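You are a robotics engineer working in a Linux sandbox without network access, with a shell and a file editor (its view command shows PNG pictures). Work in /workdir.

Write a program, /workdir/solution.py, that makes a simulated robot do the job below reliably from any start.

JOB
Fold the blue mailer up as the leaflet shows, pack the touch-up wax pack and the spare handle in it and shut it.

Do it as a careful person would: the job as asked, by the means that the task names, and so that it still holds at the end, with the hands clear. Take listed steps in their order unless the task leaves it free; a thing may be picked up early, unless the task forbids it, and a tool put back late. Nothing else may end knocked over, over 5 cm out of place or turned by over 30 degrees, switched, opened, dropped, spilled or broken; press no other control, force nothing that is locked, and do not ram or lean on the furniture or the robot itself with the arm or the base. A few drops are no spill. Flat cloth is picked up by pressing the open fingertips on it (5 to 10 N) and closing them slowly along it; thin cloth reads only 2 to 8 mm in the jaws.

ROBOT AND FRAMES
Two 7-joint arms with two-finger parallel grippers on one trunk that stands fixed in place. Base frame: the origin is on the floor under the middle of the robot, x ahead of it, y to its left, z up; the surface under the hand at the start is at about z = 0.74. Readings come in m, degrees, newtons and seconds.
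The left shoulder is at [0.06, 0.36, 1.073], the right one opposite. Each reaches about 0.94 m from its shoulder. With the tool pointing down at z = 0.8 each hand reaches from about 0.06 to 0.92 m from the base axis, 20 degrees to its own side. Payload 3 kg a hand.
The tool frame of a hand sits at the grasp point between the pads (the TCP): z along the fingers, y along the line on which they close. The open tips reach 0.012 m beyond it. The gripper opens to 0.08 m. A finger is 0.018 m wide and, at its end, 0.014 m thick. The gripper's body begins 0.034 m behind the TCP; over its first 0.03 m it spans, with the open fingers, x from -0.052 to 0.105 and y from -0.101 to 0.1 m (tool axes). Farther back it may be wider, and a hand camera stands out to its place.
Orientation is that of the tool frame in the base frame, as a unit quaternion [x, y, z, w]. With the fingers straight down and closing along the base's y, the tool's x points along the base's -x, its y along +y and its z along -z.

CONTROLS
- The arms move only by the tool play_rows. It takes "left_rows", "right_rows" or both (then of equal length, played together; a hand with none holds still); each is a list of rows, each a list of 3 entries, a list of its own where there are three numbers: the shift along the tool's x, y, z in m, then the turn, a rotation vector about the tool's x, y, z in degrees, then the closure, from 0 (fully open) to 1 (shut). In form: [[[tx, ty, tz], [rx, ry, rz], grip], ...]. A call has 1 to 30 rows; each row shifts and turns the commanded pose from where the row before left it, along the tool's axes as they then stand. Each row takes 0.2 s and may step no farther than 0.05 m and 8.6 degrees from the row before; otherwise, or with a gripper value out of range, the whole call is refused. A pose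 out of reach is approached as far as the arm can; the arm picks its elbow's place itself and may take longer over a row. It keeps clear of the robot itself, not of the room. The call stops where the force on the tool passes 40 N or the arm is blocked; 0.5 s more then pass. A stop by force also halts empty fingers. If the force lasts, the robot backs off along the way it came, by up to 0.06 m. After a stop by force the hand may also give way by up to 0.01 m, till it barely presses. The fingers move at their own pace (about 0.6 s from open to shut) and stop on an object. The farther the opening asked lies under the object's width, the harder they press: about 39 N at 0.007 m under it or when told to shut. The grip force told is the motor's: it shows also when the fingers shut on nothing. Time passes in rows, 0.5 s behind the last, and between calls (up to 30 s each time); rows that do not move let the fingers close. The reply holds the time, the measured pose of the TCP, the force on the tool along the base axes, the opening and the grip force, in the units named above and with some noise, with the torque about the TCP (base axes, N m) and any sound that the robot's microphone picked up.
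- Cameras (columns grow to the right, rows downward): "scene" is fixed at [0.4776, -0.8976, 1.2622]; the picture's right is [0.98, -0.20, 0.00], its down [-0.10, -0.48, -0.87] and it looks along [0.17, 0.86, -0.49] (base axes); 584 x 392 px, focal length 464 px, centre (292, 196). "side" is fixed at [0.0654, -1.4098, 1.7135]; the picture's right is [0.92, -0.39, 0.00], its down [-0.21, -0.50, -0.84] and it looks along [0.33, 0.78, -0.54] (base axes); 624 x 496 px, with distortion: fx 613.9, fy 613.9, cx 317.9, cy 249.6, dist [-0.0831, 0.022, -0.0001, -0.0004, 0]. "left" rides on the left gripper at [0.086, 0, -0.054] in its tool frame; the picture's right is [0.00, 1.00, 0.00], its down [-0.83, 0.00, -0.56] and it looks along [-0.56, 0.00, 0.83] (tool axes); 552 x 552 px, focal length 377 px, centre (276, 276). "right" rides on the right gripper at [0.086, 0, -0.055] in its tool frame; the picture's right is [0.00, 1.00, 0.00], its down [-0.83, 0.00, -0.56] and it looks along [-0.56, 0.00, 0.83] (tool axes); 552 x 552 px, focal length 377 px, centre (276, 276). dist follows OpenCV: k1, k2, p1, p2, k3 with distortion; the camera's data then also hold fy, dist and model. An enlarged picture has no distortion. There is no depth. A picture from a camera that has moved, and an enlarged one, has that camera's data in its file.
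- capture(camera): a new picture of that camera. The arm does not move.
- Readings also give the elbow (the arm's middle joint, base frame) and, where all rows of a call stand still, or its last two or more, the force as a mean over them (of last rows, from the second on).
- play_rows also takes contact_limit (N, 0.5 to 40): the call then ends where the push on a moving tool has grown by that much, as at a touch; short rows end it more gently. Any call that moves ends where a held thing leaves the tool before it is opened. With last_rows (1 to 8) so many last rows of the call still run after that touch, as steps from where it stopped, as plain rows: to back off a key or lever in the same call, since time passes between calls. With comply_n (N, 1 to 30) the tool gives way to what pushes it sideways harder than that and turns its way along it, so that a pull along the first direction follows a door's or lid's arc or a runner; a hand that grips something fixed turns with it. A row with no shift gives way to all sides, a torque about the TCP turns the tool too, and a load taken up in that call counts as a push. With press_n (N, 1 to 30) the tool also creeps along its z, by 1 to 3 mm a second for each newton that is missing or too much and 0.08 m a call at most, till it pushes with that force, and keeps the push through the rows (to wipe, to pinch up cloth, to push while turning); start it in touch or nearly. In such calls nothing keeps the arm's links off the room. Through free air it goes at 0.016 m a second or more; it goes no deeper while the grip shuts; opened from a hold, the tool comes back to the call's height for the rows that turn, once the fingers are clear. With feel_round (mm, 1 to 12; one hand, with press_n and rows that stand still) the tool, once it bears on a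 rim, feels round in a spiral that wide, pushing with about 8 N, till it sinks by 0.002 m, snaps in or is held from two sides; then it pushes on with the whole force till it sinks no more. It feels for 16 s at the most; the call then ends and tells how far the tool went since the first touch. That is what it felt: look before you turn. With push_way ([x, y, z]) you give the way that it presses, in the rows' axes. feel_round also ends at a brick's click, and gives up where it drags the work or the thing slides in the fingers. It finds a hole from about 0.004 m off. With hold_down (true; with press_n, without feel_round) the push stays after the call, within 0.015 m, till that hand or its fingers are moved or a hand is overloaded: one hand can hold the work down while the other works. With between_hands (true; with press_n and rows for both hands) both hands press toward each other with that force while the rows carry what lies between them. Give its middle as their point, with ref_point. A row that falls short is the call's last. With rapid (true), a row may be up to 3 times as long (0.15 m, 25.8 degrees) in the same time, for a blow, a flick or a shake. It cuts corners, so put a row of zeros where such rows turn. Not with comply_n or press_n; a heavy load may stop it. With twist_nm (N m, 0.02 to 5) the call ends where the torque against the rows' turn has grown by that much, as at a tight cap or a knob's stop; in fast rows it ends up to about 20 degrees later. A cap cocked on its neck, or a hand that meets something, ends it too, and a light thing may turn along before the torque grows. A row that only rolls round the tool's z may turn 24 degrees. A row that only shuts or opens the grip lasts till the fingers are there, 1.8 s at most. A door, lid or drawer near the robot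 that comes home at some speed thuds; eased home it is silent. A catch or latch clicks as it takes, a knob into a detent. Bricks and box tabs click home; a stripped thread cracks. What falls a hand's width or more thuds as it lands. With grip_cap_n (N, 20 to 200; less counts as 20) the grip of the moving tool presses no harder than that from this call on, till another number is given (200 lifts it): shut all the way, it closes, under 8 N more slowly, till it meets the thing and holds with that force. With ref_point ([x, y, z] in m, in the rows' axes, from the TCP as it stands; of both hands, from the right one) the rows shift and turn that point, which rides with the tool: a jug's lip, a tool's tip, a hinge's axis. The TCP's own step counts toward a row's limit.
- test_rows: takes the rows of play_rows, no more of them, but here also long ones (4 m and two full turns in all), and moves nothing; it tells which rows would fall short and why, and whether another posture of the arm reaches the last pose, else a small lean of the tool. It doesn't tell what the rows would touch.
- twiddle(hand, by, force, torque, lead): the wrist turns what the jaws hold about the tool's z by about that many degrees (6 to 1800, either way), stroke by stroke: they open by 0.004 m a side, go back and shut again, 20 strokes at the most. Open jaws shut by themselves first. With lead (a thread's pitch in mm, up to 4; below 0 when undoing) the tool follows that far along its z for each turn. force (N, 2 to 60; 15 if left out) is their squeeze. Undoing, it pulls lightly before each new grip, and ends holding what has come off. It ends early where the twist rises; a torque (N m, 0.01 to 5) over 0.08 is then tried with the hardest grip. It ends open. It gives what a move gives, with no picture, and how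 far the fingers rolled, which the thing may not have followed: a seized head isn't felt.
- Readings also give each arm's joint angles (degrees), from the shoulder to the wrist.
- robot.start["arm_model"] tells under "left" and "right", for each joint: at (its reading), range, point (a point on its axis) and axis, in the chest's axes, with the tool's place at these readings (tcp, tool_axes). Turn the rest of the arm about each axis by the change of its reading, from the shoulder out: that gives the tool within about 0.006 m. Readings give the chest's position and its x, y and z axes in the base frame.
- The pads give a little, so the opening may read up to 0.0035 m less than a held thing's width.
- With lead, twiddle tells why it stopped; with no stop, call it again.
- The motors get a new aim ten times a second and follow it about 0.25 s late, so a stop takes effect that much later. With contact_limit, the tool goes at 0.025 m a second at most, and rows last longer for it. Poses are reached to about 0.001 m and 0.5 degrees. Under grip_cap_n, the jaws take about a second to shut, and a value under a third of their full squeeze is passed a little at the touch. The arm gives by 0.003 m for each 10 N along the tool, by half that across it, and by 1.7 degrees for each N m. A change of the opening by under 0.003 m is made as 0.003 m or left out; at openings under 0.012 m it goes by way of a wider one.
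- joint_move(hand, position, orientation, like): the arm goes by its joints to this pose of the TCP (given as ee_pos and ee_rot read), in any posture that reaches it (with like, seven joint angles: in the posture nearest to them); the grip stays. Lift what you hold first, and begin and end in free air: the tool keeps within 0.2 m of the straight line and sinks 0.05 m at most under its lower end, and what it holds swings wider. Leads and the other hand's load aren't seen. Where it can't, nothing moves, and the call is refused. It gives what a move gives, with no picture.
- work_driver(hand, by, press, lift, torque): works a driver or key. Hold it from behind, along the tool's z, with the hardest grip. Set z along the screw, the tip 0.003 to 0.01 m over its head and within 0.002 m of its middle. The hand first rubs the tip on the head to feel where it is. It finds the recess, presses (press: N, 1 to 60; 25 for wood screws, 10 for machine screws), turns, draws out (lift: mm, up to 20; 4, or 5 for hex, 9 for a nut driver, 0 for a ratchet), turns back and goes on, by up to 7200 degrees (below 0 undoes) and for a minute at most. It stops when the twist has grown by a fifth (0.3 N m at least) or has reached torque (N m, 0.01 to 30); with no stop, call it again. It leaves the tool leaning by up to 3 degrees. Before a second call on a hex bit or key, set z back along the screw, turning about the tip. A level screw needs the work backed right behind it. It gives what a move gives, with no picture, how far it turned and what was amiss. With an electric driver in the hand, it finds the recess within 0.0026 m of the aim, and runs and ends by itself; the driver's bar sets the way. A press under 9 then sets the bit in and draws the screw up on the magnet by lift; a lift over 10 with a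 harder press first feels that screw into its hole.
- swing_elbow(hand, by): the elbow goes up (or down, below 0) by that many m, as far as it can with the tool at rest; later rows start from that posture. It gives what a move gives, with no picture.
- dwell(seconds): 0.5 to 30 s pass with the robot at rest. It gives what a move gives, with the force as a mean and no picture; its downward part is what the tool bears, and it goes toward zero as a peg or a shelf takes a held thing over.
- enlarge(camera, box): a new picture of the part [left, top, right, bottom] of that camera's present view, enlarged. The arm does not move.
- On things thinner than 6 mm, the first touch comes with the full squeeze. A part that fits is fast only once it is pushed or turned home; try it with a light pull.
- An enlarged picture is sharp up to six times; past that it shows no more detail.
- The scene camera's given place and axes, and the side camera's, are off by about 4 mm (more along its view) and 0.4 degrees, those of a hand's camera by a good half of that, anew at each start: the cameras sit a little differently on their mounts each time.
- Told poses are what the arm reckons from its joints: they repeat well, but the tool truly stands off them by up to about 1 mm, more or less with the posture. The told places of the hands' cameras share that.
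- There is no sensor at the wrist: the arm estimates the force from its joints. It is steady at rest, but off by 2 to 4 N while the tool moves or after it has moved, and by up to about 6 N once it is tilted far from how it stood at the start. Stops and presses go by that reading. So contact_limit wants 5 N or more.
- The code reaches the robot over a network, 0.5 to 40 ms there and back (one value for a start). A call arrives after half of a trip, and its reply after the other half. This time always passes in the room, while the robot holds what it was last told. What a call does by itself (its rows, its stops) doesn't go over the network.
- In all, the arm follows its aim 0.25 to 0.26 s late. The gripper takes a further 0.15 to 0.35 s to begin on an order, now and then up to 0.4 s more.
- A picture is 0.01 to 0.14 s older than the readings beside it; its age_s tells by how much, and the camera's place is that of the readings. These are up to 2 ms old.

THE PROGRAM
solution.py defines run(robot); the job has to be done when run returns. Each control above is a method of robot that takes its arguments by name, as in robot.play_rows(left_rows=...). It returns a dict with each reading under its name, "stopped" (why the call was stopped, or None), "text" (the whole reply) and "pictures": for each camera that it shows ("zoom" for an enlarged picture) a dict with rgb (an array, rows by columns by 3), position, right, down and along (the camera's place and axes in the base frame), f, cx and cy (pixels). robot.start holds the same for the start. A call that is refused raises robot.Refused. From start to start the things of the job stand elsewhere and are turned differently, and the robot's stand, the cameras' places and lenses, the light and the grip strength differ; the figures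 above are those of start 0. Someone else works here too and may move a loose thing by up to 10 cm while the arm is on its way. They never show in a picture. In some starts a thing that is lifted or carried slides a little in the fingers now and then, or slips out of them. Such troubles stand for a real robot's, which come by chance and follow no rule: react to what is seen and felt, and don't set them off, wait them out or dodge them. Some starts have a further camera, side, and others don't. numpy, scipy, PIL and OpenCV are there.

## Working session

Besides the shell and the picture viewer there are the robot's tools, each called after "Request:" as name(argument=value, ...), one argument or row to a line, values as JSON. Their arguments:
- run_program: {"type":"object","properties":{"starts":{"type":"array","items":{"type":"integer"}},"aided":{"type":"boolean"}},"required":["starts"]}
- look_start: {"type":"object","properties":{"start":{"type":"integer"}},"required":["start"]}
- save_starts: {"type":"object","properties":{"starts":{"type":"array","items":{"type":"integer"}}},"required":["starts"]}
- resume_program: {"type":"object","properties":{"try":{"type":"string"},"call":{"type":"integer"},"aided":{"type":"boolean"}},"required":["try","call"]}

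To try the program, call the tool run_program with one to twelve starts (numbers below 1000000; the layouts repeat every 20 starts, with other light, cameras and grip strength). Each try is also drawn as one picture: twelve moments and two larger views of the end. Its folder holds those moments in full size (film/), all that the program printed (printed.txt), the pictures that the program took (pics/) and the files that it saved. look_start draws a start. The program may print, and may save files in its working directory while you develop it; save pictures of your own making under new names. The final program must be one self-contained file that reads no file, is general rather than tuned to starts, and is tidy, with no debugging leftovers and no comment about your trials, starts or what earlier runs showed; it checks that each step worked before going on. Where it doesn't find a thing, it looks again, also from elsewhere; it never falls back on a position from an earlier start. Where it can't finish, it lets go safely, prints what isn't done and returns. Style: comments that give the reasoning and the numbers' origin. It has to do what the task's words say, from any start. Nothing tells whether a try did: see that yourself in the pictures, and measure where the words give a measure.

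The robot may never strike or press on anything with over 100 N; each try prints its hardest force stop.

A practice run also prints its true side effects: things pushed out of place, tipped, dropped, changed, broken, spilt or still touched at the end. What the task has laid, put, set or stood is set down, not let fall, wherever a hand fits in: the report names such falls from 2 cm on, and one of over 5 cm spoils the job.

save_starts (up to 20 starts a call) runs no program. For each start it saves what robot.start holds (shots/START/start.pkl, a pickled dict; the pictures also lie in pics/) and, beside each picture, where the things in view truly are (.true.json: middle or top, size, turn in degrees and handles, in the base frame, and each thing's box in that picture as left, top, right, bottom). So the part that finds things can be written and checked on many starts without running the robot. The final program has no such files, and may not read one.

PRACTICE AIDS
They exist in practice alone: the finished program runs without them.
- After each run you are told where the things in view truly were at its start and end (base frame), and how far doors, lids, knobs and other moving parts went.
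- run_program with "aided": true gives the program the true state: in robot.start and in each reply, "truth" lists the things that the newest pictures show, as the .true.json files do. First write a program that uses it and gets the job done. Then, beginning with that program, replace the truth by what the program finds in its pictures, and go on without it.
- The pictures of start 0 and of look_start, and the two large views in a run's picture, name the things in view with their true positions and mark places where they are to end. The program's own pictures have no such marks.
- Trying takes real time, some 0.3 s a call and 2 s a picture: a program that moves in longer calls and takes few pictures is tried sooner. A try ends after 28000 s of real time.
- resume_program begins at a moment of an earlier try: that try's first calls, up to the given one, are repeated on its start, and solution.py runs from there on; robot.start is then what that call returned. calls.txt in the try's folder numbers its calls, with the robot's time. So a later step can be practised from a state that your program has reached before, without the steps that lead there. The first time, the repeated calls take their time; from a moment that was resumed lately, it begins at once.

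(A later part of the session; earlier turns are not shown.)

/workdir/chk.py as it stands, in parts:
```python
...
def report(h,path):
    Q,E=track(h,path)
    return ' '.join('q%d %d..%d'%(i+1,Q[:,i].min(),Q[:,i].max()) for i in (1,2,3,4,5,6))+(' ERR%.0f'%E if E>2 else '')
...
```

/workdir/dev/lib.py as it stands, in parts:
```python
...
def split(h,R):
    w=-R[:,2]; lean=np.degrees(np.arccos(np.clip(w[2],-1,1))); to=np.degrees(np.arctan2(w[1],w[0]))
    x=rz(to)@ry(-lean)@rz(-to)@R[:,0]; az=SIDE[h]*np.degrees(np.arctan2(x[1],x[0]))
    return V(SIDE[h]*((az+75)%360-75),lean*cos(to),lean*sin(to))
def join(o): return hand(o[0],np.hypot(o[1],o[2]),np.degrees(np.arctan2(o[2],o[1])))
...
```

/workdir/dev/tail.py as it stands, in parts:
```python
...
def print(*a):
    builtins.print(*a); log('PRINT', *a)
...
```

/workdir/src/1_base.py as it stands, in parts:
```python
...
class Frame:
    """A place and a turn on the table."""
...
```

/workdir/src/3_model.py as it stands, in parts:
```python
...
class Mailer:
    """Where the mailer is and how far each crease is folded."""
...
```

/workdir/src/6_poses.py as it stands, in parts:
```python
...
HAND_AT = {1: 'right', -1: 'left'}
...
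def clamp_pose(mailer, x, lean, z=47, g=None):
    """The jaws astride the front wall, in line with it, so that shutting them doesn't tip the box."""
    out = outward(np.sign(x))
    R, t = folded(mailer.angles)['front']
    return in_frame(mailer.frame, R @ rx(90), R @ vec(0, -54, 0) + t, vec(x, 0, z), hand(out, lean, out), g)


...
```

```bash
cd /workdir && cat src/3_model.py src/4_vision.py
```

```text
# ---------------------------------------------------------------------------------------------------- the mailer
# The mailer's frame lies under the middle of its base, y toward the lid and x along the front wall. The outlines are
# those of the flat blank, measured in top views. The card is 3 thick and creases about its mid-plane.

Panel = namedtuple('Panel', 'parent crease axis outline')


def mirrored(half):
    return half + [(-x, y) for x, y in half[::-1]]


def arc(x, y, radius, first, last):
    return [(x + radius * cos(a), y + radius * sin(a)) for a in steps(first, last, 23)]


def die_cut():
    """The panels by name, parents first; those that come in pairs are named (name, sign of x)."""
    panels = {
        'base': Panel(None, None, None, mirrored([(93.2, -54), (93.2, 54)])),
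        'front': Panel('base', (0, -54), (-1, 0), mirrored(arc(0, -114.5, 10.5, 90, 0) + [(90, -114.5), (90, -54)])),
        'back': Panel('base', (0, 54), (1, 0), mirrored([(90, 54), (90, 115)])),
        'lid': Panel('back', (0, 115), (1, 0), mirrored([(82, 115), (82, 219.5)])),
        'tuck': Panel('lid', (0, 219.5), (1, 0), mirrored([(77.3, 219.5)] + arc(55.3, 251.8, 22, 0, 90))),
    }
    wing_curve = [(82 + e, 117.5 + 0.016 * e * e) for e in (0, 13, 26, 39, 51.6)]
    for s in (1, -1):
        for name, parent, outline in (
                ('front ear', 'front', [(90, -112), (115, -111), (139.4, -97), (139.4, -61), (135, -57), (90, -57)]),
                ('back ear', 'back', [(90, 57), (135, 57), (139.4, 61), (139.4, 97), (115, 111), (90, 112)]),
                ('wing', 'lid', wing_curve + [(133.6, 194), (82, 212)]),
                ('outer', 'base', [(93.2, -55.3), (154.4, -55.3), (154.4, 55.3), (93.2, 55.3)]),
                ('top', ('outer', s), [(154.4, -50.5), (161.1, -50.5), (161.1, 50.5), (154.4, 50.5)]),
                ('inner', ('top', s), [(161.1, -50.5), (219.3, -48), (219.3, 48), (161.1, 50.5)])):
            panels[name, s] = Panel(parent, (s * outline[0][0], 0), (0, -s), [(s * x, y) for x, y in outline[::s]])
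    return panels


PANELS = die_cut()
NAMES = list(PANELS)


def folded(angles):
    """For each panel the (R, t) that takes a point of the flat blank's mid-plane to its place in the mailer's frame.
    The base's own angle is how far it is tipped up about its back crease."""
    tip = rx(-angles.get('base', 0))
    places = {'base': (tip, vec(0, 54, 1.5) - tip @ vec(0, 54, 0))}
    for name in NAMES[1:]:
        parent, crease, axis, _ = PANELS[name]
        R, t = places[parent]
        turn = (rx if axis[0] else ry)(sum(axis) * angles.get(name, 0))
        places[name] = R @ turn, t + R @ (vec(*crease, 0) - turn @ vec(*crease, 0))
    return places


class Blank:
    """Tables over the flat blank: which panel lies where, and points along every panel's outline."""

    def __init__(self):
        self.labels = np.full((1200, 1200), -1, np.int16)           # two cells to the mm, the origin in the middle
        rows = []
        for i, name in enumerate(NAMES):
            corners = np.array(PANELS[name].outline)
            cv2.fillPoly(self.labels, [np.round((corners * 2 + 600) * 16).astype(np.int32)], i, shift=4)
            for a, b in zip(corners, np.roll(corners, -1, 0)):      # the outlines run anticlockwise
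                length = np.hypot(*(b - a))
                n = int(round(length / 5))
                rows += [(i, *(a + (b - a) * (k + 0.5) / n), 0, (b - a)[1] / length, (a - b)[0] / length, 0)
                         for k in range(n)]
        rows = np.array(rows)
        self.panel, self.point, self.outward = rows[:, 0].astype(int), rows[:, 1:4], rows[:, 4:]
        self.cut = self.label(self.point + self.outward) < 0        # a cut edge, not a crease

    def label(self, points):
        cells = np.clip(np.round(points[:, :2] * 2 + 600), 0, 1199).astype(int)
        return self.labels[cells[:, 1], cells[:, 0]]

    def covered(self, places, eye, points, in_front):
        """Which of the rays from eye through the points meet a panel (in_front: 3 mm or more before the point)."""
        hit = np.zeros(len(points), bool)
        limit = 1 - 3 / np.linalg.norm(points - eye, axis=1) if in_front else np.inf
        for i, name in enumerate(NAMES):
            R, t = places[name]
            start, rays = (eye - t) @ R, (points - eye) @ R
            part = -start[2] / np.where(rays[:, 2] == 0, 1e-9, rays[:, 2])
            hit |= (part > 0) & (part < limit) & (self.label(start + part[:, None] * rays) == i)
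        return hit


BLANK = Blank()


class Mailer:
    """Where the mailer is and how far each crease is folded."""

    def __init__(self, frame, angles):
        self.frame, self.angles = frame, dict(angles)

    def bent(self, angles):
        return Mailer(self.frame, {**self.angles, **angles})

    def points(self, which, flat):
        """Points given on the flat blank, with the numbers of their panels, in the base frame."""
        places = folded(self.angles)
        R, t = (np.array([places[name][k] for name in NAMES])[which] for k in (0, 1))
        return self.frame.out(np.einsum('nij,nj->ni', R, flat) + t)


# ---------------------------------------------------------------------------------------------------- pictures

def block(x, y, z):
    return np.array([(a, b, c) for a in x for b in y for c in z], float)


def arm_blocks(reading, h):
    """Convex lumps (base frame) that cover an arm from the fingertips to the elbow, a few mm larger than it."""
    p, R = 1000 * vec(*reading[h + '_ee_pos']), Rotation.from_quat(reading[h + '_ee_rot']).as_matrix()
    g = 500 * reading[h + '_width']
    finger = np.vstack([block((-12, 12), (g - 2, g + 17), (15,)), block((-12, 12), (g - 2, g + 29), (-18, -36))])
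    lumps = [finger, finger * (1, -1, 1), block((-32, 32), (-106, 106), (-31, -108)),
             block((-56, -28), (-21, 21), (-40, -86)), block((-65, 65), (-92, 65), (-105, -290)),
             np.vstack([block((72, 112), (-17, 17), (-44, -86)), block((25,), (-9, 9), (-82, -102))])]
    ends = vec(0, 0, -240) @ R.T + p, 1000 * vec(*reading[h + '_elbow'])
    return [lump @ R.T + p for lump in lumps] + [np.vstack([block(*[(-75, 75)] * 3) + end for end in ends])]


class View:
    """A picture of a hand's camera. error is how far the camera sits off its told place: mm and mrad in its own axes."""

    def __init__(self, h, reading, error):
        picture = reading['pictures'][h]
        self.hand, self.f = h, picture['f']
        self.centre = vec(picture['cx'], picture['cy']) - 0.5       # in array indices
        self.told = 1000 * vec(*picture['position']), np.array([picture[k] for k in ('right', 'down', 'along')])
        self.set_error(error)
        self.rgb = cv2.GaussianBlur(picture['rgb'].astype(np.float32), (0, 0), 0.8)
        red, blue = self.rgb[..., 0], self.rgb[..., 2]
        self.contrast = blue - red
        # Under any of the casts the card reads 0.2 or more, and wood, floor and robot 0.05 or less.
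        self.blue = (self.contrast > 0.125 * (blue + red + 12)).astype(np.float32)
        self.open = np.zeros(red.shape, np.uint8)                   # 1 where the robot doesn't hide the scene
        self.open[4:-4, 4:-4] = 1
        for lump in arm_blocks(reading, h)[:2] + arm_blocks(reading, OTHER[h]):
            lump = (lump - self.eye) @ self.axes.T
            if lump[:, 2].max() > 20:
                pixels = self.f * lump[:, :2] / np.maximum(lump[:, 2:], 20) + self.centre
                cv2.fillConvexPoly(self.open, cv2.convexHull(pixels.astype(np.int32)), 0)

    def set_error(self, error):
        eye, axes = self.told
        self.eye, self.axes = eye + error[:3] @ axes, Rotation.from_rotvec(error[3:] / 1000).as_matrix() @ axes

    def project(self, points):
        d = (points - self.eye) @ self.axes.T
        return self.f * d[..., :2] / np.maximum(d[..., 2:], 1) + self.centre

    def ray(self, pixels):
        d = (pixels - self.centre) / self.f
        return d @ self.axes[:2] + self.axes[2]

    def on_level(self, pixels, z):
        d = self.ray(pixels)
        return self.eye + d * (z - self.eye[2]) / np.minimum(d[..., 2:], -1e-3)

    def shows(self, pixels):
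        return sample(self.open, pixels, cv2.INTER_NEAREST) > 0


def sample(image, pixels, how=cv2.INTER_LINEAR):
    """The image's values at a list or a table of pixels; 0 outside it."""
    if pixels.size == 0:
        return np.zeros(pixels.shape[:-1] + image.shape[2:], image.dtype)
    table = pixels.reshape(len(pixels), -1, 2).astype(np.float32)
    return cv2.remap(image, table, None, how).reshape(pixels.shape[:-1] + image.shape[2:])


# ---------------------------------------------------------------------------------------------------- fitting the mailer

Edges = namedtuple('Edges', 'panel flat pixel normal outline')


def visible_edges(mailer, view):
    """The outline points at which this view should show blue ending: against the background (outline is true),
    or against the brown cut edge of the card itself. normal is the picture's direction away from the blue."""
    places = folded(mailer.angles)
    eye = (view.eye - mailer.frame.c) @ mailer.frame.R
    seen_from = np.array([(eye - places[name][1]) @ places[name][0] for name in NAMES])[BLANK.panel]
    face = np.sign(seen_from[:, 2:]) * vec(0, 0, 1.5)
    flat, along = BLANK.point + face, np.cross(vec(0, 0, 1), BLANK.outward)
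    here, ahead, inside, behind = np.split(mailer.points(
        np.tile(BLANK.panel, 4), np.vstack([flat, flat + along, flat - 2 * BLANK.outward, flat - 2 * face])), 4)
    pixel = view.project(here)
    normal = (view.project(ahead) - pixel) @ np.array([[0, 1], [-1, 0]])
    normal /= np.linalg.norm(normal, axis=1, keepdims=True) + 1e-9
    normal *= np.sign(((pixel - view.project(inside)) * normal).sum(1, keepdims=True))
    brown = BLANK.cut & (((view.project(behind) - pixel) * normal).sum(1) > 2)
    hidden = BLANK.covered(places, eye, (inside - mailer.frame.c) @ mailer.frame.R, True)
    outline = ~BLANK.covered(places, eye, eye + view.ray(pixel + 4 * normal) @ mailer.frame.R, False)
    use = ~hidden & (outline | brown) & view.shows(pixel)
    return Edges(BLANK.panel[use], flat[use], pixel[use], normal[use], outline[use])


def edge_offsets(view, edges, span):
    """How many pixels along its normal each point lies from the nearest end of blue; nan if none is within span."""
    ticks = np.arange(-span - 3, span + 4)
    pixels = edges.pixel[:, None] + ticks[:, None] * edges.normal[:, None]
    blue, contrast = sample(view.blue, pixels) > 0.5, sample(view.contrast, pixels)
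    ends = blue[:, 2:-3] & ~blue[:, 3:-2] & view.shows(pixels)[:, 5:]
    k = np.where(ends, abs(ticks[2:-3] + 0.5), np.inf).argmin(1)
    # To a fraction of a pixel: blur mixes the two colours linearly, so the blue shares across the edge add up to its place.
    across = np.take_along_axis(contrast, k[:, None] + np.arange(6), 1)
    low = across[:, 3:].min(1, keepdims=True)
    share = np.clip((across[:, 1:5] - low) / np.maximum(across[:, :1] - low, 1), 0, 1)
    return np.where(ends.any(1), ticks[k] + 0.5 + np.minimum.accumulate(share, 1).sum(1), np.nan)


def matches(mailer, views, tolerance=2.0):
    """For all visible edge points: their panel, whether they are outline, and how well (0 to 1) the pictures bear them out."""
    parts = []
    for view in views:
        edges = visible_edges(mailer, view)
        offsets = np.nan_to_num(edge_offsets(view, edges, int(2.5 * tolerance)), nan=99)
        parts.append((edges.panel, edges.outline, np.exp(-0.5 * (offsets / tolerance) ** 2)))
    return [np.concatenate(column) for column in zip(*parts)]


def agreement(mailer, views):
    """The share of the model's outline that the pictures show."""
    _, outline, match = matches(mailer, views)
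    return match[outline].sum() / max(outline.sum(), 40)


def refine(mailer, views, spread, errors=None, spans=(20, 12, 8, 5, 4, 3, 3)):
    """Robust Gauss-Newton on the edge points for the frame and for the creases in spread (name: how far it may be off).
    With errors (hand: camera error) the cameras are calibrated along; the mounts are good to 2.3 mm and 4 mrad."""
    creases, hands = list(spread), list(errors or ())
    first = np.concatenate([mailer.frame.c[:2], [mailer.frame.yaw], [mailer.angles.get(n, 0) for n in creases]]
                           + [np.zeros(6) for _ in hands])
    sigma = np.concatenate([[40, 40, 15], [spread[n] for n in creases]] + [[2.3] * 3 + [4] * 3 for _ in hands])
    x, cameras = first.copy(), 3 + len(creases)

    def apply(x):
        for view in views if hands else ():
            view.set_error(x[cameras + 6 * hands.index(view.hand):][:6])
        return Mailer(Frame(*x[:3]), {**mailer.angles, **dict(zip(creases, x[3:]))})

    for span in spans:
        edges = [visible_edges(apply(x), view) for view in views]
        offsets = np.concatenate([edge_offsets(view, e, span) for view, e in zip(views, edges)])

        def moved(x):
            model = apply(x)
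            return np.concatenate([((view.project(model.points(e.panel, e.flat)) - e.pixel) * e.normal).sum(1)
                                   for view, e in zip(views, edges)])

        J = np.array([moved(x + 0.1 * unit) / 0.1 for unit in np.eye(len(x))]).T
        # Neighbouring points err together, so each counts as if it were good to 2 pixels only.
        weight = np.nan_to_num(0.25 / (1 + (3 * offsets / span) ** 2) ** 2)
        x += np.linalg.solve(J.T @ (weight[:, None] * J) + np.diag(sigma ** -2.0),
                             J.T @ (weight * np.nan_to_num(offsets)) + (first - x) / sigma ** 2)
    for i, h in enumerate(hands):
        errors[h] = x[cameras + 6 * i:][:6]
    return apply(x)


def best_angle(mailer, views, name, angles):
    """Try one crease at each of the angles: an edge point that is borne out counts for it, one that is not against it."""
    scores = [(matches(mailer.bent({name: a}), views, 2.5)[2] - 0.35).sum() for a in angles]
    return mailer.bent({name: angles[int(np.argmax(scores))]})


def best_place(mailer, views, shifts, turns):
    """Coarse search over shifts in x and y and over turns: blue must lie just inside the outline and not just outside."""
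    grid = np.array([(x, y, 0) for x in shifts for y in shifts])
    scores = np.zeros((len(turns), len(grid)))
    margin = max(4, 0.7 * (shifts[1] - shifts[0]))
    for view in views:
        image = cv2.GaussianBlur((2 * view.blue - 1) * view.open, (0, 0), 2)
        for i, turn in enumerate(turns):
            model = Mailer(Frame(*mailer.frame.c[:2], mailer.frame.yaw + turn), mailer.angles)
            edges = Edges(*(column[::2] for column in visible_edges(model, view)))
            edges = Edges(*(column[edges.outline] for column in edges))
            points = model.points(edges.panel, edges.flat)
            out = edges.normal @ view.axes[:2] * margin
            for sign in (1, -1):
                scores[i] += sign * sample(image, view.project(grid[:, None] + points - sign * out)).sum(1)
    i, k = np.unravel_index(scores.argmax(), scores.shape)
    return Mailer(Frame(*(mailer.frame.c + grid[k])[:2], mailer.frame.yaw + turns[i]), mailer.angles)
```

```bash
cd /workdir && cat src/5_table.py; cat build.py; cat dev/tail.py; cat chk.py
```

```text
# ---------------------------------------------------------------------------------------------------- table and items

CELL = 3.0                                                          # side of a cell of the maps of the table
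MAP = np.stack(np.meshgrid(np.arange(330, 1050, CELL), np.arange(-750, 750, CELL), indexing='ij'), -1)


def cells(points):
    """(column, row) in the maps of points on the table."""
    return (np.asarray(points)[..., 1::-1] - MAP[0, 0, ::-1]) / CELL


def top_view(views, images, z):
    """The mean of one image for each view, laid on the level z over the table; nan where no view shows the cell."""
    points = np.dstack([MAP, np.full(MAP.shape[:2], TABLE + z)])
    shown = [view.shows(view.project(points)) for view in views]
    total = sum(sample(image, view.project(points)) * s for view, image, s in zip(views, images, shown))
    return np.where(sum(shown) > 0, total / np.maximum(sum(shown), 1), np.nan).astype(np.float32)


def warm(view):
    """1 on wood and the handle: they are a good deal redder than blue, unlike floor, paper and card."""
    red, blue = view.rgb[..., 0], view.rgb[..., 2]
    return (red - blue > 0.135 * (red + blue + 12)).astype(np.float32)


def tints(view):
    """How much redder (log of red over green) and how much greyer (blue over red) each pixel is than the wood near it.
    Ratios are the same in light and shadow, and the comparison takes out the camera's cast."""
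    log = np.log(view.rgb + 8)
    ratios = np.dstack([log[..., 0] - log[..., 1], log[..., 2] - log[..., 0]])
    wood = (warm(view) * view.open)[..., None] + 1e-6
    for _ in range(2):
        near = cv2.blur(ratios * wood, (91, 91)) / cv2.blur(wood, (91, 91))[..., None]
        wood = wood * (abs(ratios - near) < (0.08, 0.15)).all(2, keepdims=True) + 1e-6
    return np.moveaxis(ratios - near, 2, 0)


def find_blank(views):
    """The flat blank: the largest blue patch on the table gives a first place, the search over all turns the rest."""
    blue = (top_view(views, [view.blue for view in views], 3) > 0.5).astype(np.uint8)
    count, _, stats, middles = cv2.connectedComponentsWithStats(blue)
    if count < 2:
        raise Trouble('no blue card is in view')
    column, row = middles[1 + stats[1:, cv2.CC_STAT_AREA].argmax()]
    guess = Mailer(Frame(*MAP[int(row), int(column)], 0), {})
    return refine(best_place(guess, views, steps(-105, 105, 15), steps(0, 354, 6)), views, {})


def find_table(views):
    """x of the table's near edge, which runs across the robot's front, and the map of the bare or card-covered top."""
    wood = top_view(views, [warm(view) for view in views], 0)
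    # Across the edge the floor turns into wood in every column at once; the legs and the card spoil only some columns.
    band = wood[:, abs(MAP[0, :, 1]) < 450]
    rise = np.nan_to_num(band[4:] - band[:-4]).mean(1)
    rows = np.flatnonzero(MAP[2:-2, 0, 0] < 700)
    k = rows[rise[rows].argmax()]
    if rise[k] < 0.25:
        raise Trouble("the table's edge is not in view")
    near = slice(max(k - 4, 0), k + 5)
    edge = np.average(MAP[2:-2, 0, 0][near], weights=np.maximum(rise[near], 0) ** 2)
    card = top_view(views, [view.blue for view in views], 3)
    return edge, (wood + card > 0.6) & (MAP[..., 0] > edge)


def strap(line, thickness):
    """A bent strip as four-cornered pieces."""
    line = np.array(line, float)
    along = np.diff(line, axis=0)
    side = along[:, ::-1] * (-1, 1) / np.linalg.norm(along, axis=1, keepdims=True) * thickness / 2
    return [np.array([a - s, b - s, b + s, a + s]) for a, b, s in zip(line, line[1:], side)]


# Both items are 18 high, with x along their length. grip is the y at which the jaws close on `width`, and `opening` what
# they open to before; a fit counts from `overlap` on, which for a thin thing is less. The handle lies on its side:
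# a 4.5 mm strap, its feet toward +y and its bow toward -y.
Item = namedtuple('Item', 'name pieces grip width opening overlap')
WAX = Item('wax pack', strap([(-45, 0), (45, 0)], 36), 0, 36, 54, 0.85)
HANDLE = Item('handle', strap(mirrored([(62.5, 14.3), (41.5, 14.3), (34, 1), (25, -6.7), (13, -12.2), (4, -14.2)]), 4.5),
              -14.2, 4.5, 26, 0.68)


def item_image(item, view, mailer):
    """From -1 to 1: how much each pixel has the item's colour. The wax pack is white and navy, the handle copper."""
    red, grey = tints(view)
    image = np.clip((red - 0.075) / 0.05 if item is HANDLE else (grey - 0.15) / 0.08, -1, 1).astype(np.float32)
    card = np.zeros(image.shape, np.uint8)
    for i, name in enumerate(NAMES):
        outline = np.pad(PANELS[name].outline, ((0, 0), (0, 1)))
        cv2.fillPoly(card, [view.project(mailer.points([i] * len(outline), outline)).astype(np.int32)], 1)
    # The card is greyer than wood as well, and so is the blur along its edge.
    image[cv2.dilate(card * (view.blue > 0), np.ones((7, 7), np.uint8)) > 0] = -0.3
    return image * view.open


def silhouette(item, frame, view, corner, shape, floor):
    """The item as this view would show it, drawn into a window of the picture whose top left pixel is corner."""
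    image = np.zeros((2 * shape[0], 2 * shape[1]), np.uint8)
    for piece in item.pieces:
        solid = np.vstack([np.pad(piece, ((0, 0), (0, 1)), constant_values=z) for z in (floor, floor + 18)])
        pixels = (view.project(frame.out(solid)) - corner) * 2 + 0.5
        cv2.fillConvexPoly(image, cv2.convexHull(np.round(pixels * 8).astype(np.int32)), 255, shift=3)
    return cv2.resize(image, shape[::-1], interpolation=cv2.INTER_AREA) / 255


def fit_item(item, guess, views, images, floor=0):
    """Shift and turn the item till it covers most of its colour. Returns its frame and the overlap (0 to 1) of the two."""
    windows = []
    for view, image in zip(views, images):
        pixels = view.project(guess.out(block((-85, 85), (-45, 45), (floor, floor + 18))))
        (left, top), (right, bottom) = np.clip([pixels.min(0), pixels.max(0)], 0, image.shape[::-1]).astype(int)
        if view.shows(view.project(guess.out([(0, 0, 9)])))[0]:
            windows.append((view, vec(left, top), image[top:bottom, left:right]))
    if not windows:
        return guess, 0

    def drawn(x):
        return [(silhouette(item, Frame(*x), view, corner, part.shape, floor), part) for view, corner, part in windows]

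    x = vec(*guess.c[:2], guess.yaw)
    x = minimize(lambda x: -sum((shape * part).sum() for shape, part in drawn(x)), x, method='Nelder-Mead',
                 options={'initial_simplex': x + np.vstack([np.zeros(3), 4 * np.eye(3)]), 'xatol': 0.2, 'fatol': 5}).x
    both = either = 0
    for shape, part in drawn(x):
        inside, around = (shape > 0.5) & (part != 0), cv2.dilate(shape, np.ones((13, 13), np.uint8)) > 0.5
        both, either = both + (inside & (part > 0)).sum(), either + (inside | (around & (part > 0))).sum()
    return Frame(*x), both / max(either, 1)


def find_item(item, views, mailer, area):
    """The item's frame, or None: slide its footprint over the part `area` of the map, then fit it in the pictures."""
    images = [item_image(item, view, mailer) for view in views]
    colour = np.nan_to_num(top_view(views, images, 11), nan=-0.5)
    found = []
    for yaw in range(0, 360 if item is HANDLE else 180, 10):
        foot = np.zeros((61, 61), np.uint8)
        for piece in item.pieces:
            cv2.fillConvexPoly(foot, np.round((piece @ rz(yaw)[1::-1, :2].T / CELL + 30) * 8).astype(np.int32), 1, shift=3)
        ring = cv2.dilate(foot, np.ones((11, 11), np.uint8)) - cv2.dilate(foot, np.ones((5, 5), np.uint8))
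        score = np.where(area, cv2.filter2D(colour, -1, foot / foot.sum() - ring / ring.sum()), -9)
        found.append((score.max(), yaw, MAP.reshape(-1, 2)[score.argmax()]))
    _, yaw, place = max(found, key=lambda f: f[0])
    frame, overlap = fit_item(item, Frame(*place, yaw), views, images)
    return frame if overlap > item.overlap else None


#!/usr/bin/env python3
"""build.py [final] [until=N] [from=RUN:STEP] [hook=STEP:code]"""
import sys,glob,pickle,zlib,base64,py_compile
src=''.join(open(f).read() for f in sorted(glob.glob('/workdir/src/[1-8]_*.py')))
if 'final' not in sys.argv:
    opt={}
    for a in sys.argv[1:]:
        k,v=a.split('=',1)
        if k=='until': opt['until']=int(v)
        if k=='watch': opt['watch']=[int(x) for x in v.split(',')]
        if k=='cam': opt['cam']=v
        if k=='hook': s,c=v.split(':',1); opt.setdefault('hooks',{})[int(s)]=open(c).read() if c.endswith('.py') else c
        if k=='from':
            r,s=v.split(':'); d=glob.glob('/workdir/runs/%03d_*'%int(r))[0]
            n,st=pickle.load(open(d+'/states.pkl','rb'))[int(s)]
            opt.update(step=int(s),call=n,state=base64.b64encode(zlib.compress(pickle.dumps(st))).decode())
            print('resume',d.split('/')[-1],'call',n)
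    src+='\n_OPT = %r\n'%opt+open('/workdir/dev/tail.py').read()
open('/workdir/solution.py','w').write(src); py_compile.compile('/workdir/solution.py',doraise=True)

# ======================================================================== development only
import pickle, time, base64, zlib, traceback, builtins
np.set_printoptions(precision=1, suppress=True, linewidth=220)
_log = open('log.txt', 'w')
def log(*a):
    _log.write(' '.join(str(x) for x in a) + '\n'); _log.flush()
def print(*a):
    builtins.print(*a); log('PRINT', *a)
def _short(n):
    if isinstance(n, str): return {'base': 'tip', 'front': 'F', 'back': 'B', 'lid': 'L', 'tuck': 'T'}[n]
    return {'front ear': 'fe', 'back ear': 'be', 'wing': 'w', 'outer': 'o', 'top': 't', 'inner': 'i'}[n[0]] + '+-'[n[1] < 0]
def _true_name(n):
    if isinstance(n, str): return {'base': '', 'front': 'front wall', 'back': 'back wall', 'lid': 'lid', 'tuck': 'tuck flap'}[n]
    return ('right ' if n[1] > 0 else 'left ') + {'wing': 'lid wing', 'outer': 'outer wall', 'top': 'wall top', 'inner': 'inner wall'}.get(n[0], n[0])
class _Proxy:
    def __init__(s, robot):
        s._r, s.start, s.Refused, s.n, s.T, s.fresh, s.t = robot, robot.start, robot.Refused, _OPT.get('call', 0), {}, set(), 0
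        s.shots, s.peak, s.trace = [], 0, []
        s._note(robot.start)
    def _note(s, r):
        s.t = r.get('t', s.t)
        if 'truth' in r: s.fresh = set()
        for t in r.get('truth', []):
            n = t['name'].replace('blue mailer ', ''); s.T[n] = dict(t, t=s.t); s.fresh.add(n)
        for h in SIDE:
            if h + '_wrist_force' in r: s.peak = max(s.peak, np.linalg.norm(r[h + '_wrist_force']))
    def __getattr__(s, name):
        def call(**kw):
            try: r = getattr(s._r, name)(**kw)
            except s.Refused as e:
                s.n += 1; log('  REFUSED', name, str(e)[:200]); raise
            s.n += 1; s._note(r)
            s.trace.append((s.n, name, s.t, {k: v for k, v in r.items() if k.startswith(('left_', 'right_'))}))
            if r.get('stopped'): log('  STOP #%d' % s.n, r['stopped'][:90], np.array(r['left_wrist_force']), np.array(r['right_wrist_force']))
            for l in r['text'].split('\n'):
                if l.startswith('heard') or 'out of reach' in l: log('  #%d' % s.n, l[:170], *([np.round(r[h + k], 3).tolist() for h in SIDE for k in ('_ee_pos', '_joint angles')] if 'reach' in l else ()))
            if name in ('play_rows', 'joint_move') and _count[0] - 1 in _OPT.get('watch', ()):
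                s.n += 1; s._r.capture(camera=_OPT.get('cam', 'scene'))
            return r
        return call
def _true_frame(P):
    m = P.T.get('blue mailer')
    if not m: return None
    A = [(0, 0)]; B = [m['centre'][:2]]
    for n, q in (('front wall', (0, -54)), ('back wall', (0, 54)), ('right outer wall', (93.2, 0)), ('left outer wall', (-93.2, 0))):
        if n in P.T and abs(P.T[n]['t'] - m['t']) < 0.5: A.append(q); B.append(P.T[n]['pivot'][:2])
    A = np.array(A, float); B = np.array(B) * 1000; a = A - A.mean(0); b = B - B.mean(0); yaw = m['yaw']
    if len(A) > 2: yaw += np.clip(wrap(np.degrees(np.arctan2((a[:, 0] * b[:, 1] - a[:, 1] * b[:, 0]).sum(), (a * b).sum())) - yaw), -0.5, 0.5)
    return Frame(*(B - A @ rz(yaw)[:2, :2].T).mean(0), yaw)
Frame.__repr__ = lambda f: '(%.1f %.1f %.1f)' % (f.c[0], f.c[1], f.yaw)
def _describe(job, m):
    P = job.robot; T = _true_frame(P); s = repr(m.frame)
    if T: s += ' err[%.1f %.1f %.1f%s]' % (*((m.frame.c - T.c) @ T.R)[:2], wrap(m.frame.yaw - T.yaw), '' if P.t - P.T['blue mailer']['t'] < 2 else '?')
    for n, a in m.angles.items():
        if n == 'base' and not a: continue
        t = P.T.get(_true_name(n)); s += ' %s%.0f' % (_short(n), a)
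        if t and P.t - t['t'] < 2 and abs(t['now'] - a) > 2.5: s += '(%.0f)' % t['now']
    return s
def _state(job):
    d = {k: v for k, v in vars(job).items() if k not in ('robot', 'arms')}
    def plain(v):
        if isinstance(v, Frame): return ('Frame', v.c[0], v.c[1], v.yaw)
        if isinstance(v, Mailer): return ('Mailer', plain(v.frame), v.angles)
        if isinstance(v, Pose): return ('Pose', *v)
        if isinstance(v, dict): return {k: plain(x) for k, x in v.items()}
        return v
    return plain({'job': d, 'arms': {k: v for k, v in vars(job.arms).items() if k not in ('robot', 'reading')}})
def _revive(v):
    if isinstance(v, tuple) and v and isinstance(v[0], str):
        if v[0] == 'Frame': return Frame(*v[1:])
        if v[0] == 'Mailer': return Mailer(_revive(v[1]), v[2])
        if v[0] == 'Pose': return Pose(*v[1:])
    if isinstance(v, dict): return {k: _revive(x) for k, x in v.items()}
    return v
def _wrap(cls, name):
    def deco(f):
        old = getattr(cls, name); setattr(cls, name, lambda *a, **k: f(old, *a, **k))
    return deco
@_wrap(Job, 'shoot')
def _(old, job, h):
    v = old(job, h); r = dict(job.arms.reading); r.pop('truth', None); r.pop('arm_model', None)
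    r['pictures'] = {h: {k: x for k, x in r['pictures'][h].items() if k != 'rgb'}}
    v.k = len(job.robot.shots)
    job.robot.shots.append(dict(h=h, call=job.robot.n, reading=r, error=job.errors[h].copy(), truth=dict(job.robot.T), t=job.robot.t,
                                prior=job.mailer and (job.mailer.frame.c[0], job.mailer.frame.c[1], job.mailer.frame.yaw, dict(job.mailer.angles))))
    return v
@_wrap(Job, 'track')
def _(old, job, views, *a, **k):
    t0 = time.process_time(); m = old(job, views, *a, **k)
    for v in views: job.robot.shots[v.k]['fit'] = (m.frame.c[0], m.frame.c[1], m.frame.yaw, dict(m.angles))
    log('  v%s %.2f %.0fs' % (','.join(str(v.k) for v in views), agreement(m, views), time.process_time() - t0), _describe(job, m)); return m
_fit_item = fit_item
def fit_item(item, guess, views, *a, **k):
    f, o = _fit_item(item, guess, views, *a, **k); t = _P.T.get({'handle': 'spare handle', 'wax pack': 'touch-up wax pack'}[item.name])
    log('  v%s' % ','.join(str(v.k) for v in views), item.name, f, '%.2f' % o, t and (t['centre'], t['yaw']) or ''); return f, o
@_wrap(Job, 'survey')
def _(old, job):
    try: old(job)
    finally: log('  edge', job.edge, job.errors, job.mailer and _describe(job, job.mailer))
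class _Enough(BaseException): pass
_states = {}
@_wrap(Job, 'attempt')
def _(old, job, what, *a, **k):
    P = job.robot; i = _count[0]; _count[0] += 1
    if i < _OPT.get('step', 0): return
    if i == _OPT.get('step', 0) and 'state' in _OPT:
        st = _revive(pickle.loads(zlib.decompress(base64.b64decode(_OPT['state']))))
        vars(job).update(st['job']); vars(job.arms).update(st['arms'])
    _states[i] = (P.n, _state(job))
    log('== %d %s  #%d t=%.0f peak=%.0f' % (i, what, P.n, P.t, P.peak)); P.peak = 0
    if i >= _OPT.get('until', 99): raise _Enough
    if i in _OPT.get('hooks', {}): exec(_OPT['hooks'][i], {**globals(), 'job': job})
    return old(job, what, *a, **k)
_count = [0]
_run = run
def run(robot):
    global _P
    _P = _Proxy(robot)
    try: _run(_P)
    except _Enough: pass
    except Exception: log(traceback.format_exc())
    finally:
        log('END #%d t=%.0f peak=%.0f cpu=%.0f' % (_P.n, _P.t, _P.peak, time.process_time()))
        pickle.dump(_states, open('states.pkl', 'wb')); pickle.dump(_P.shots, open('shots.pkl', 'wb')); pickle.dump(_P.trace, open('trace.pkl', 'wb'))
"""offline IK and clearance with the src modules"""
from off import *
from kin import ARM
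from scipy.spatial import cKDTree
def track(h,path,q3=10):
    A=ARM[h]; p,R=path[0][:2]; inw=-SIDE[h]*bearing(p[:2]-shoulder(h))
    q=np.radians([inw-q3,20,q3,115,0,40,np.clip(SIDE[h]*attitude(h,R)[0]+inw-181,-200,110)])
    q,E=A.ik(p/1000,R,q,90); Q=[q]
    for w in path[1:]:
        q,e=A.ik(w[0]/1000,w[1],q,14); Q.append(q); E=max(E,e)
    return np.degrees(Q),E
def report(h,path):
    Q,E=track(h,path)
    return ' '.join('q%d %d..%d'%(i+1,Q[:,i].min(),Q[:,i].max()) for i in (1,2,3,4,5,6))+(' ERR%.0f'%E if E>2 else '')
def _box(x,y,z,d=5):
    g=[np.linspace(a,b,max(2,int(abs(b-a)/d)+1)) for a,b in (x,y,z)]; P=np.stack(np.meshgrid(*g,indexing='ij'),-1)
    m=np.ones(P.shape[:3],bool); m[1:-1,1:-1,1:-1]=False; return P[m]
def parts(g):
    o={}; V=vec
    f=np.vstack([_box((-9,9),(0,np.interp(z,(-34,-20,0,12),(26,26,15,14))),(z,z),3) for z in np.arange(-34,12.1,2)])
    o['f+']=f+V(0,g/2,0); o['f-']=f*V(1,-1,1)-V(0,g/2,0)
    o['body']=np.vstack([_box((-w,w),(-102,102),(z,z)) for z,w in zip(np.linspace(-34,-103,12),np.linspace(18,28,12))])
    o['box']=_box((-52,-30),(-17,17),(-44,-82))
    o['cam']=np.vstack([_box((-12,12),(-13,13),(-12,12))@ry(34).T+V(92,0,-64)]+[_box((-5,5),(-6,6),(-5,5))+V(28,0,-92)+t*V(52,0,20) for t in np.linspace(0,1,7)])
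    o['link']=np.vstack([[(44*cos(a),44*sin(a),z) for a in range(0,360,12) for z in range(-260,-100,10)],_box((-25,25),(-88,-44),(-110,-150),10)])
    return o
def _pp(P,poly):
    A=np.array(poly); B=np.roll(A,-1,0); d=B-A; q=P[:,None,:2]-A
    t=np.clip((q*d).sum(-1)/np.maximum((d*d).sum(-1),1e-9),0,1); e=np.linalg.norm(q-t[...,None]*d,axis=-1).min(1)
    with np.errstate(all='ignore'): ins=(((A[:,1]>P[:,1:2])!=(B[:,1]>P[:,1:2]))&(P[:,:1]<A[:,0]+(P[:,1:2]-A[:,1])/d[:,1]*d[:,0])).sum(1)%2==1
    return np.hypot(np.where(ins,0,e),P[:,2])-1.5
def clear(M,poses,angles,edge=None,limit=8):
    out=[]; C={h:{k:v@R.T+p for k,v in parts(g or 0).items()} for h,(p,R,g) in poses.items()}; PL=folded(angles)
    for h in C:
        for k,P in C[h].items():
            Q=(P-M.c)@M.R
            for n,(R,t) in PL.items():
                d=_pp((Q-t)@R,PANELS[n].outline).min()
                if d<limit: out.append('%s.%s/%s %.0f'%(h[0],k,n if isinstance(n,str) else n[0]+'+-'[n[1]<0],d))
            if edge:
                d=np.where((P[:,0]>edge)&(P[:,2]<740),-1,np.hypot(np.maximum(edge-P[:,0],0),np.maximum(P[:,2]-740,0))).min()
                if d<limit: out.append('%s.%s/TABLE %.0f'%(h[0],k,d))
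    if len(C)==2:
        b=min((cKDTree(P).query(Q)[0].min(),k,j) for k,P in C['left'].items() for j,Q in C['right'].items()); out.append('L.%s-R.%s %.0f'%(b[1],b[2],b[0]))
    return '; '.join(out)
```

```bash
cd /workdir && cat ed.py off.py | head -80; cat > x/c1.py <<'E'
from chk import *
for edge in (440,490,540):
  for s in (-1,1):
    for lean in (-12,0,12):
      h=HAND_AT[-s]
      out=[]
      for name in ('edge','inland','square'):
        if name=='square': F=Frame(np.clip(edge+150,600,640),0,-90)
        else:
          x,y,yaw={'edge':(35,60,3),'inland':(203,100,10)}[name]; F=Frame(edge+x,s*y,90+s*(90-yaw))
        m=Mailer(F,{'front':78})
        out.append(report(h,[clamp_pose(m,-35*s,lean,z,0) for z in (150,110,47)]))
      print(edge,s,lean,' | '.join(' '.join(o.split()[4:]) for o in out))
E
./r x/c1.py
```

```text
def sub(f,a,b,n=1):
    f='/workdir/src/'+[x for x in __import__('os').listdir('/workdir/src') if x.startswith(str(f)+'_')][0] if isinstance(f,int) else f
    s=open(f).read(); assert s.count(a)>=1,('missing',f,a); assert n==0 or s.count(a)==n,('count',f,a,s.count(a)); open(f,'w').write(s.replace(a,b))
def between(f,a,b,new):
    f='/workdir/src/'+[x for x in __import__('os').listdir('/workdir/src') if x.startswith(str(f)+'_')][0]
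    s=open(f).read(); assert s.count(a)==1,('count',a,s.count(a)); i=s.index(a); j=s.index(b,i+len(a)) if b else len(s); open(f,'w').write(s[:i]+new+s[j:])
"""offline access to the src modules (development only)"""
import glob,json,pickle,time,os,sys
for f in sorted(glob.glob('/workdir/src/[1-8]_*.py')): exec(compile(open(f).read(),f,'exec'))
np.set_printoptions(precision=1,suppress=True,linewidth=200)
def things(i):
    T={}
    for f in glob.glob('/workdir/shots/%d/pics/*.true.json'%i):
        t=json.load(open(f))
        for x in (t if isinstance(t,list) else t['things']): T[x['name']]=x
    return T
def draw(view,mailer=None,k=1):
    im=np.clip(view.rgb[:,:,::-1],0,255).astype(np.uint8).copy(); im[view.open==0]//=2
    if k!=1: im=cv2.resize(im,None,fx=k,fy=k,interpolation=cv2.INTER_CUBIC)
    if mailer:
        e=visible_edges(mailer,view); o=edge_offsets(view,e,4)
        for p,d,ol in zip(e.pixel,o,e.outline):
            cv2.circle(im,tuple(np.round(((p+.5)*k-.5)*8).astype(int).tolist()),9,((0,255,0) if ol else (255,255,0)) if abs(d)<1.5 else (0,0,255),-1,cv2.LINE_AA,3)
    return im
def tile(ims,cols,w=None,out='/workdir/view/a.png'):
    if w: ims=[cv2.resize(i,(w,w*i.shape[0]//i.shape[1]),interpolation=cv2.INTER_AREA) for i in ims]
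    ims=list(ims)
    while len(ims)%cols: ims.append(ims[0]*0)
    cv2.imwrite(out,np.vstack([np.hstack(ims[i:i+cols]) for i in range(0,len(ims),cols)]))
def rundir(r=None): return sorted(glob.glob('/workdir/runs/*'))[-1] if r is None else glob.glob('/workdir/runs/%03d_*'%r)[0]
def shots(r=None):
    d=rundir(r); S=pickle.load(open(d+'/shots.pkl','rb'))
    fs=[f for f in sorted(glob.glob(d+'/pics/*.png'),key=lambda f:int(os.path.basename(f).split('_')[0])) if '/000_' not in f and f[-8:-4] in('left','ight')]
    for s,f in zip(S,fs[len(fs)-len(S):]): s['file']=f
    return S
def view(s,error=None):
    r=dict(s['reading']); h=s['h']; r['pictures']={h:dict(r['pictures'][h],rgb=cv2.imread(s['file'])[:,:,::-1].copy())}
    return View(h,r,s['error'] if error is None else error)
def model(t): return t and Mailer(Frame(*t[:3]),t[3])
Frame.__repr__=lambda f:'(%.1f %.1f %.1f)'%(f.c[0],f.c[1],f.yaw)
def true_frame(T):
    m=T['blue mailer']; A=[(0,0)]; B=[m['centre'][:2]]
    for n,q in (('front wall',(0,-54)),('back wall',(0,54)),('right outer wall',(93.2,0)),('left outer wall',(-93.2,0))):
        if n in T and abs(T[n]['t']-m['t'])<0.5: A.append(q); B.append(T[n]['pivot'][:2])
    A=np.array(A,float); B=np.array(B)*1000; a=A-A.mean(0); b=B-B.mean(0); yaw=m['yaw']
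    if len(A)>2: yaw+=np.clip(wrap(np.degrees(np.arctan2((a[:,0]*b[:,1]-a[:,1]*b[:,0]).sum(),(a*b).sum()))-yaw),-0.5,0.5)
    return Frame(*(B-A@rz(yaw)[:2,:2].T).mean(0),yaw)
440 -1 -12 q4 142..146 q5 -2..13 q6 -3..10 q7 -169..-156 | q4 109..112 q5 -25..-16 q6 18..27 q7 -165..-159 | q4 119..125 q5 -32..-27 q6 29..38 q7 -28..-23
440 -1 0 q4 136..139 q5 9..16 q6 14..28 q7 -174..-168 | q4 100..102 q5 -17..-10 q6 36..45 q7 -170..-166 | q4 125..131 q5 -22..-17 q6 13..24 q7 -38..-34
440 -1 12 q4 128..130 q5 10..14 q6 32..45 q7 -174..-171 | q4 88..90 q5 -12..-8 q6 55..64 q7 -172..-170 | q4 130..136 q5 7..8 q6 1..12 q7 -66..-62
440 1 -12 q4 142..146 q5 -2..13 q6 -3..10 q7 -170..-156 | q4 109..112 q5 -25..-16 q6 18..27 q7 -165..-159 | q4 119..125 q5 -32..-27 q6 29..38 q7 -28..-23
440 1 0 q4 136..139 q5 9..16 q6 14..28 q7 -174..-168 | q4 100..102 q5 -17..-10 q6 36..45 q7 -170..-166 | q4 125..131 q5 -22..-17 q6 13..24 q7 -38..-34
440 1 12 q4 128..130 q5 10..14 q6 32..45 q7 -174..-171 | q4 88..90 q5 -12..-8 q6 55..64 q7 -172..-170 | q4 130..136 q5 7..8 q6 1..12 q7 -66..-62
490 -1 -12 q4 133..138 q5 -11..2 q6 1..13 q7 -163..-152 | q4 97..100 q5 -24..-18 q6 25..33 q7 -166..-162 | q4 113..119 q5 -30..-26 q6 31..39 q7 -31..-28
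490 -1 0 q4 127..130 q5 0..9 q6 19..31 q7 -170..-164 | q4 86..89 q5 -17..-12 q6 43..51 q7 -171..-168 | q4 119..125 q5 -19..-15 q6 16..26 q7 -42..-40
490 -1 12 q4 118..121 q5 3..9 q6 37..48 q7 -171..-168 | q4 71..73 q5 -12..-9 q6 63..71 q7 -173..-172 | q4 123..130 q5 7..8 q6 5..15 q7 -68..-65
490 1 -12 q4 133..138 q5 -11..2 q6 1..13 q7 -163..-152 | q4 97..100 q5 -24..-18 q6 25..33 q7 -166..-162 | q4 113..119 q5 -30..-26 q6 31..39 q7 -31..-28
490 1 0 q4 127..130 q5 0..9 q6 19..31 q7 -170..-164 | q4 86..89 q5 -17..-12 q6 43..51 q7 -171..-168 | q4 119..125 q5 -19..-15 q6 16..26 q7 -42..-40
490 1 12 q4 118..121 q5 3..9 q6 37..48 q7 -171..-168 | q4 71..73 q5 -12..-9 q6 63..71 q7 -173..-172 | q4 123..130 q5 7..8 q6 5..15 q7 -68..-65
540 -1 -12 q4 124..128 q5 -14..-3 q6 7..17 q7 -161..-152 | q4 82..86 q5 -23..-18 q6 32..39 q7 -168..-165 | q4 113..119 q5 -30..-26 q6 31..39 q7 -31..-28
540 -1 0 q4 117..120 q5 -4..2 q6 24..35 q7 -167..-162 | q4 69..71 q5 -16..-13 q6 52..59 q7 -172..-171 | q4 119..125 q5 -19..-15 q6 16..26 q7 -42..-40
540 -1 12 q4 107..110 q5 0..4 q6 42..52 q7 -169..-166 | q4 41..45 q5 -8..-7 q6 77..84 q7 -176..-176 | q4 123..130 q5 7..8 q6 5..15 q7 -68..-65
540 1 -12 q4 124..128 q5 -14..-3 q6 7..17 q7 -161..-152 | q4 82..86 q5 -23..-18 q6 32..39 q7 -168..-165 | q4 113..119 q5 -30..-26 q6 31..39 q7 -31..-28
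540 1 0 q4 117..120 q5 -4..2 q6 24..35 q7 -167..-162 | q4 69..71 q5 -16..-13 q6 52..59 q7 -172..-171 | q4 119..125 q5 -19..-15 q6 16..26 q7 -42..-40
540 1 12 q4 107..110 q5 0..4 q6 42..52 q7 -169..-166 | q4 41..45 q5 -8..-7 q6 77..84 q7 -176..-176 | q4 123..130 q5 7..8 q6 5..15 q7 -68..-65
```

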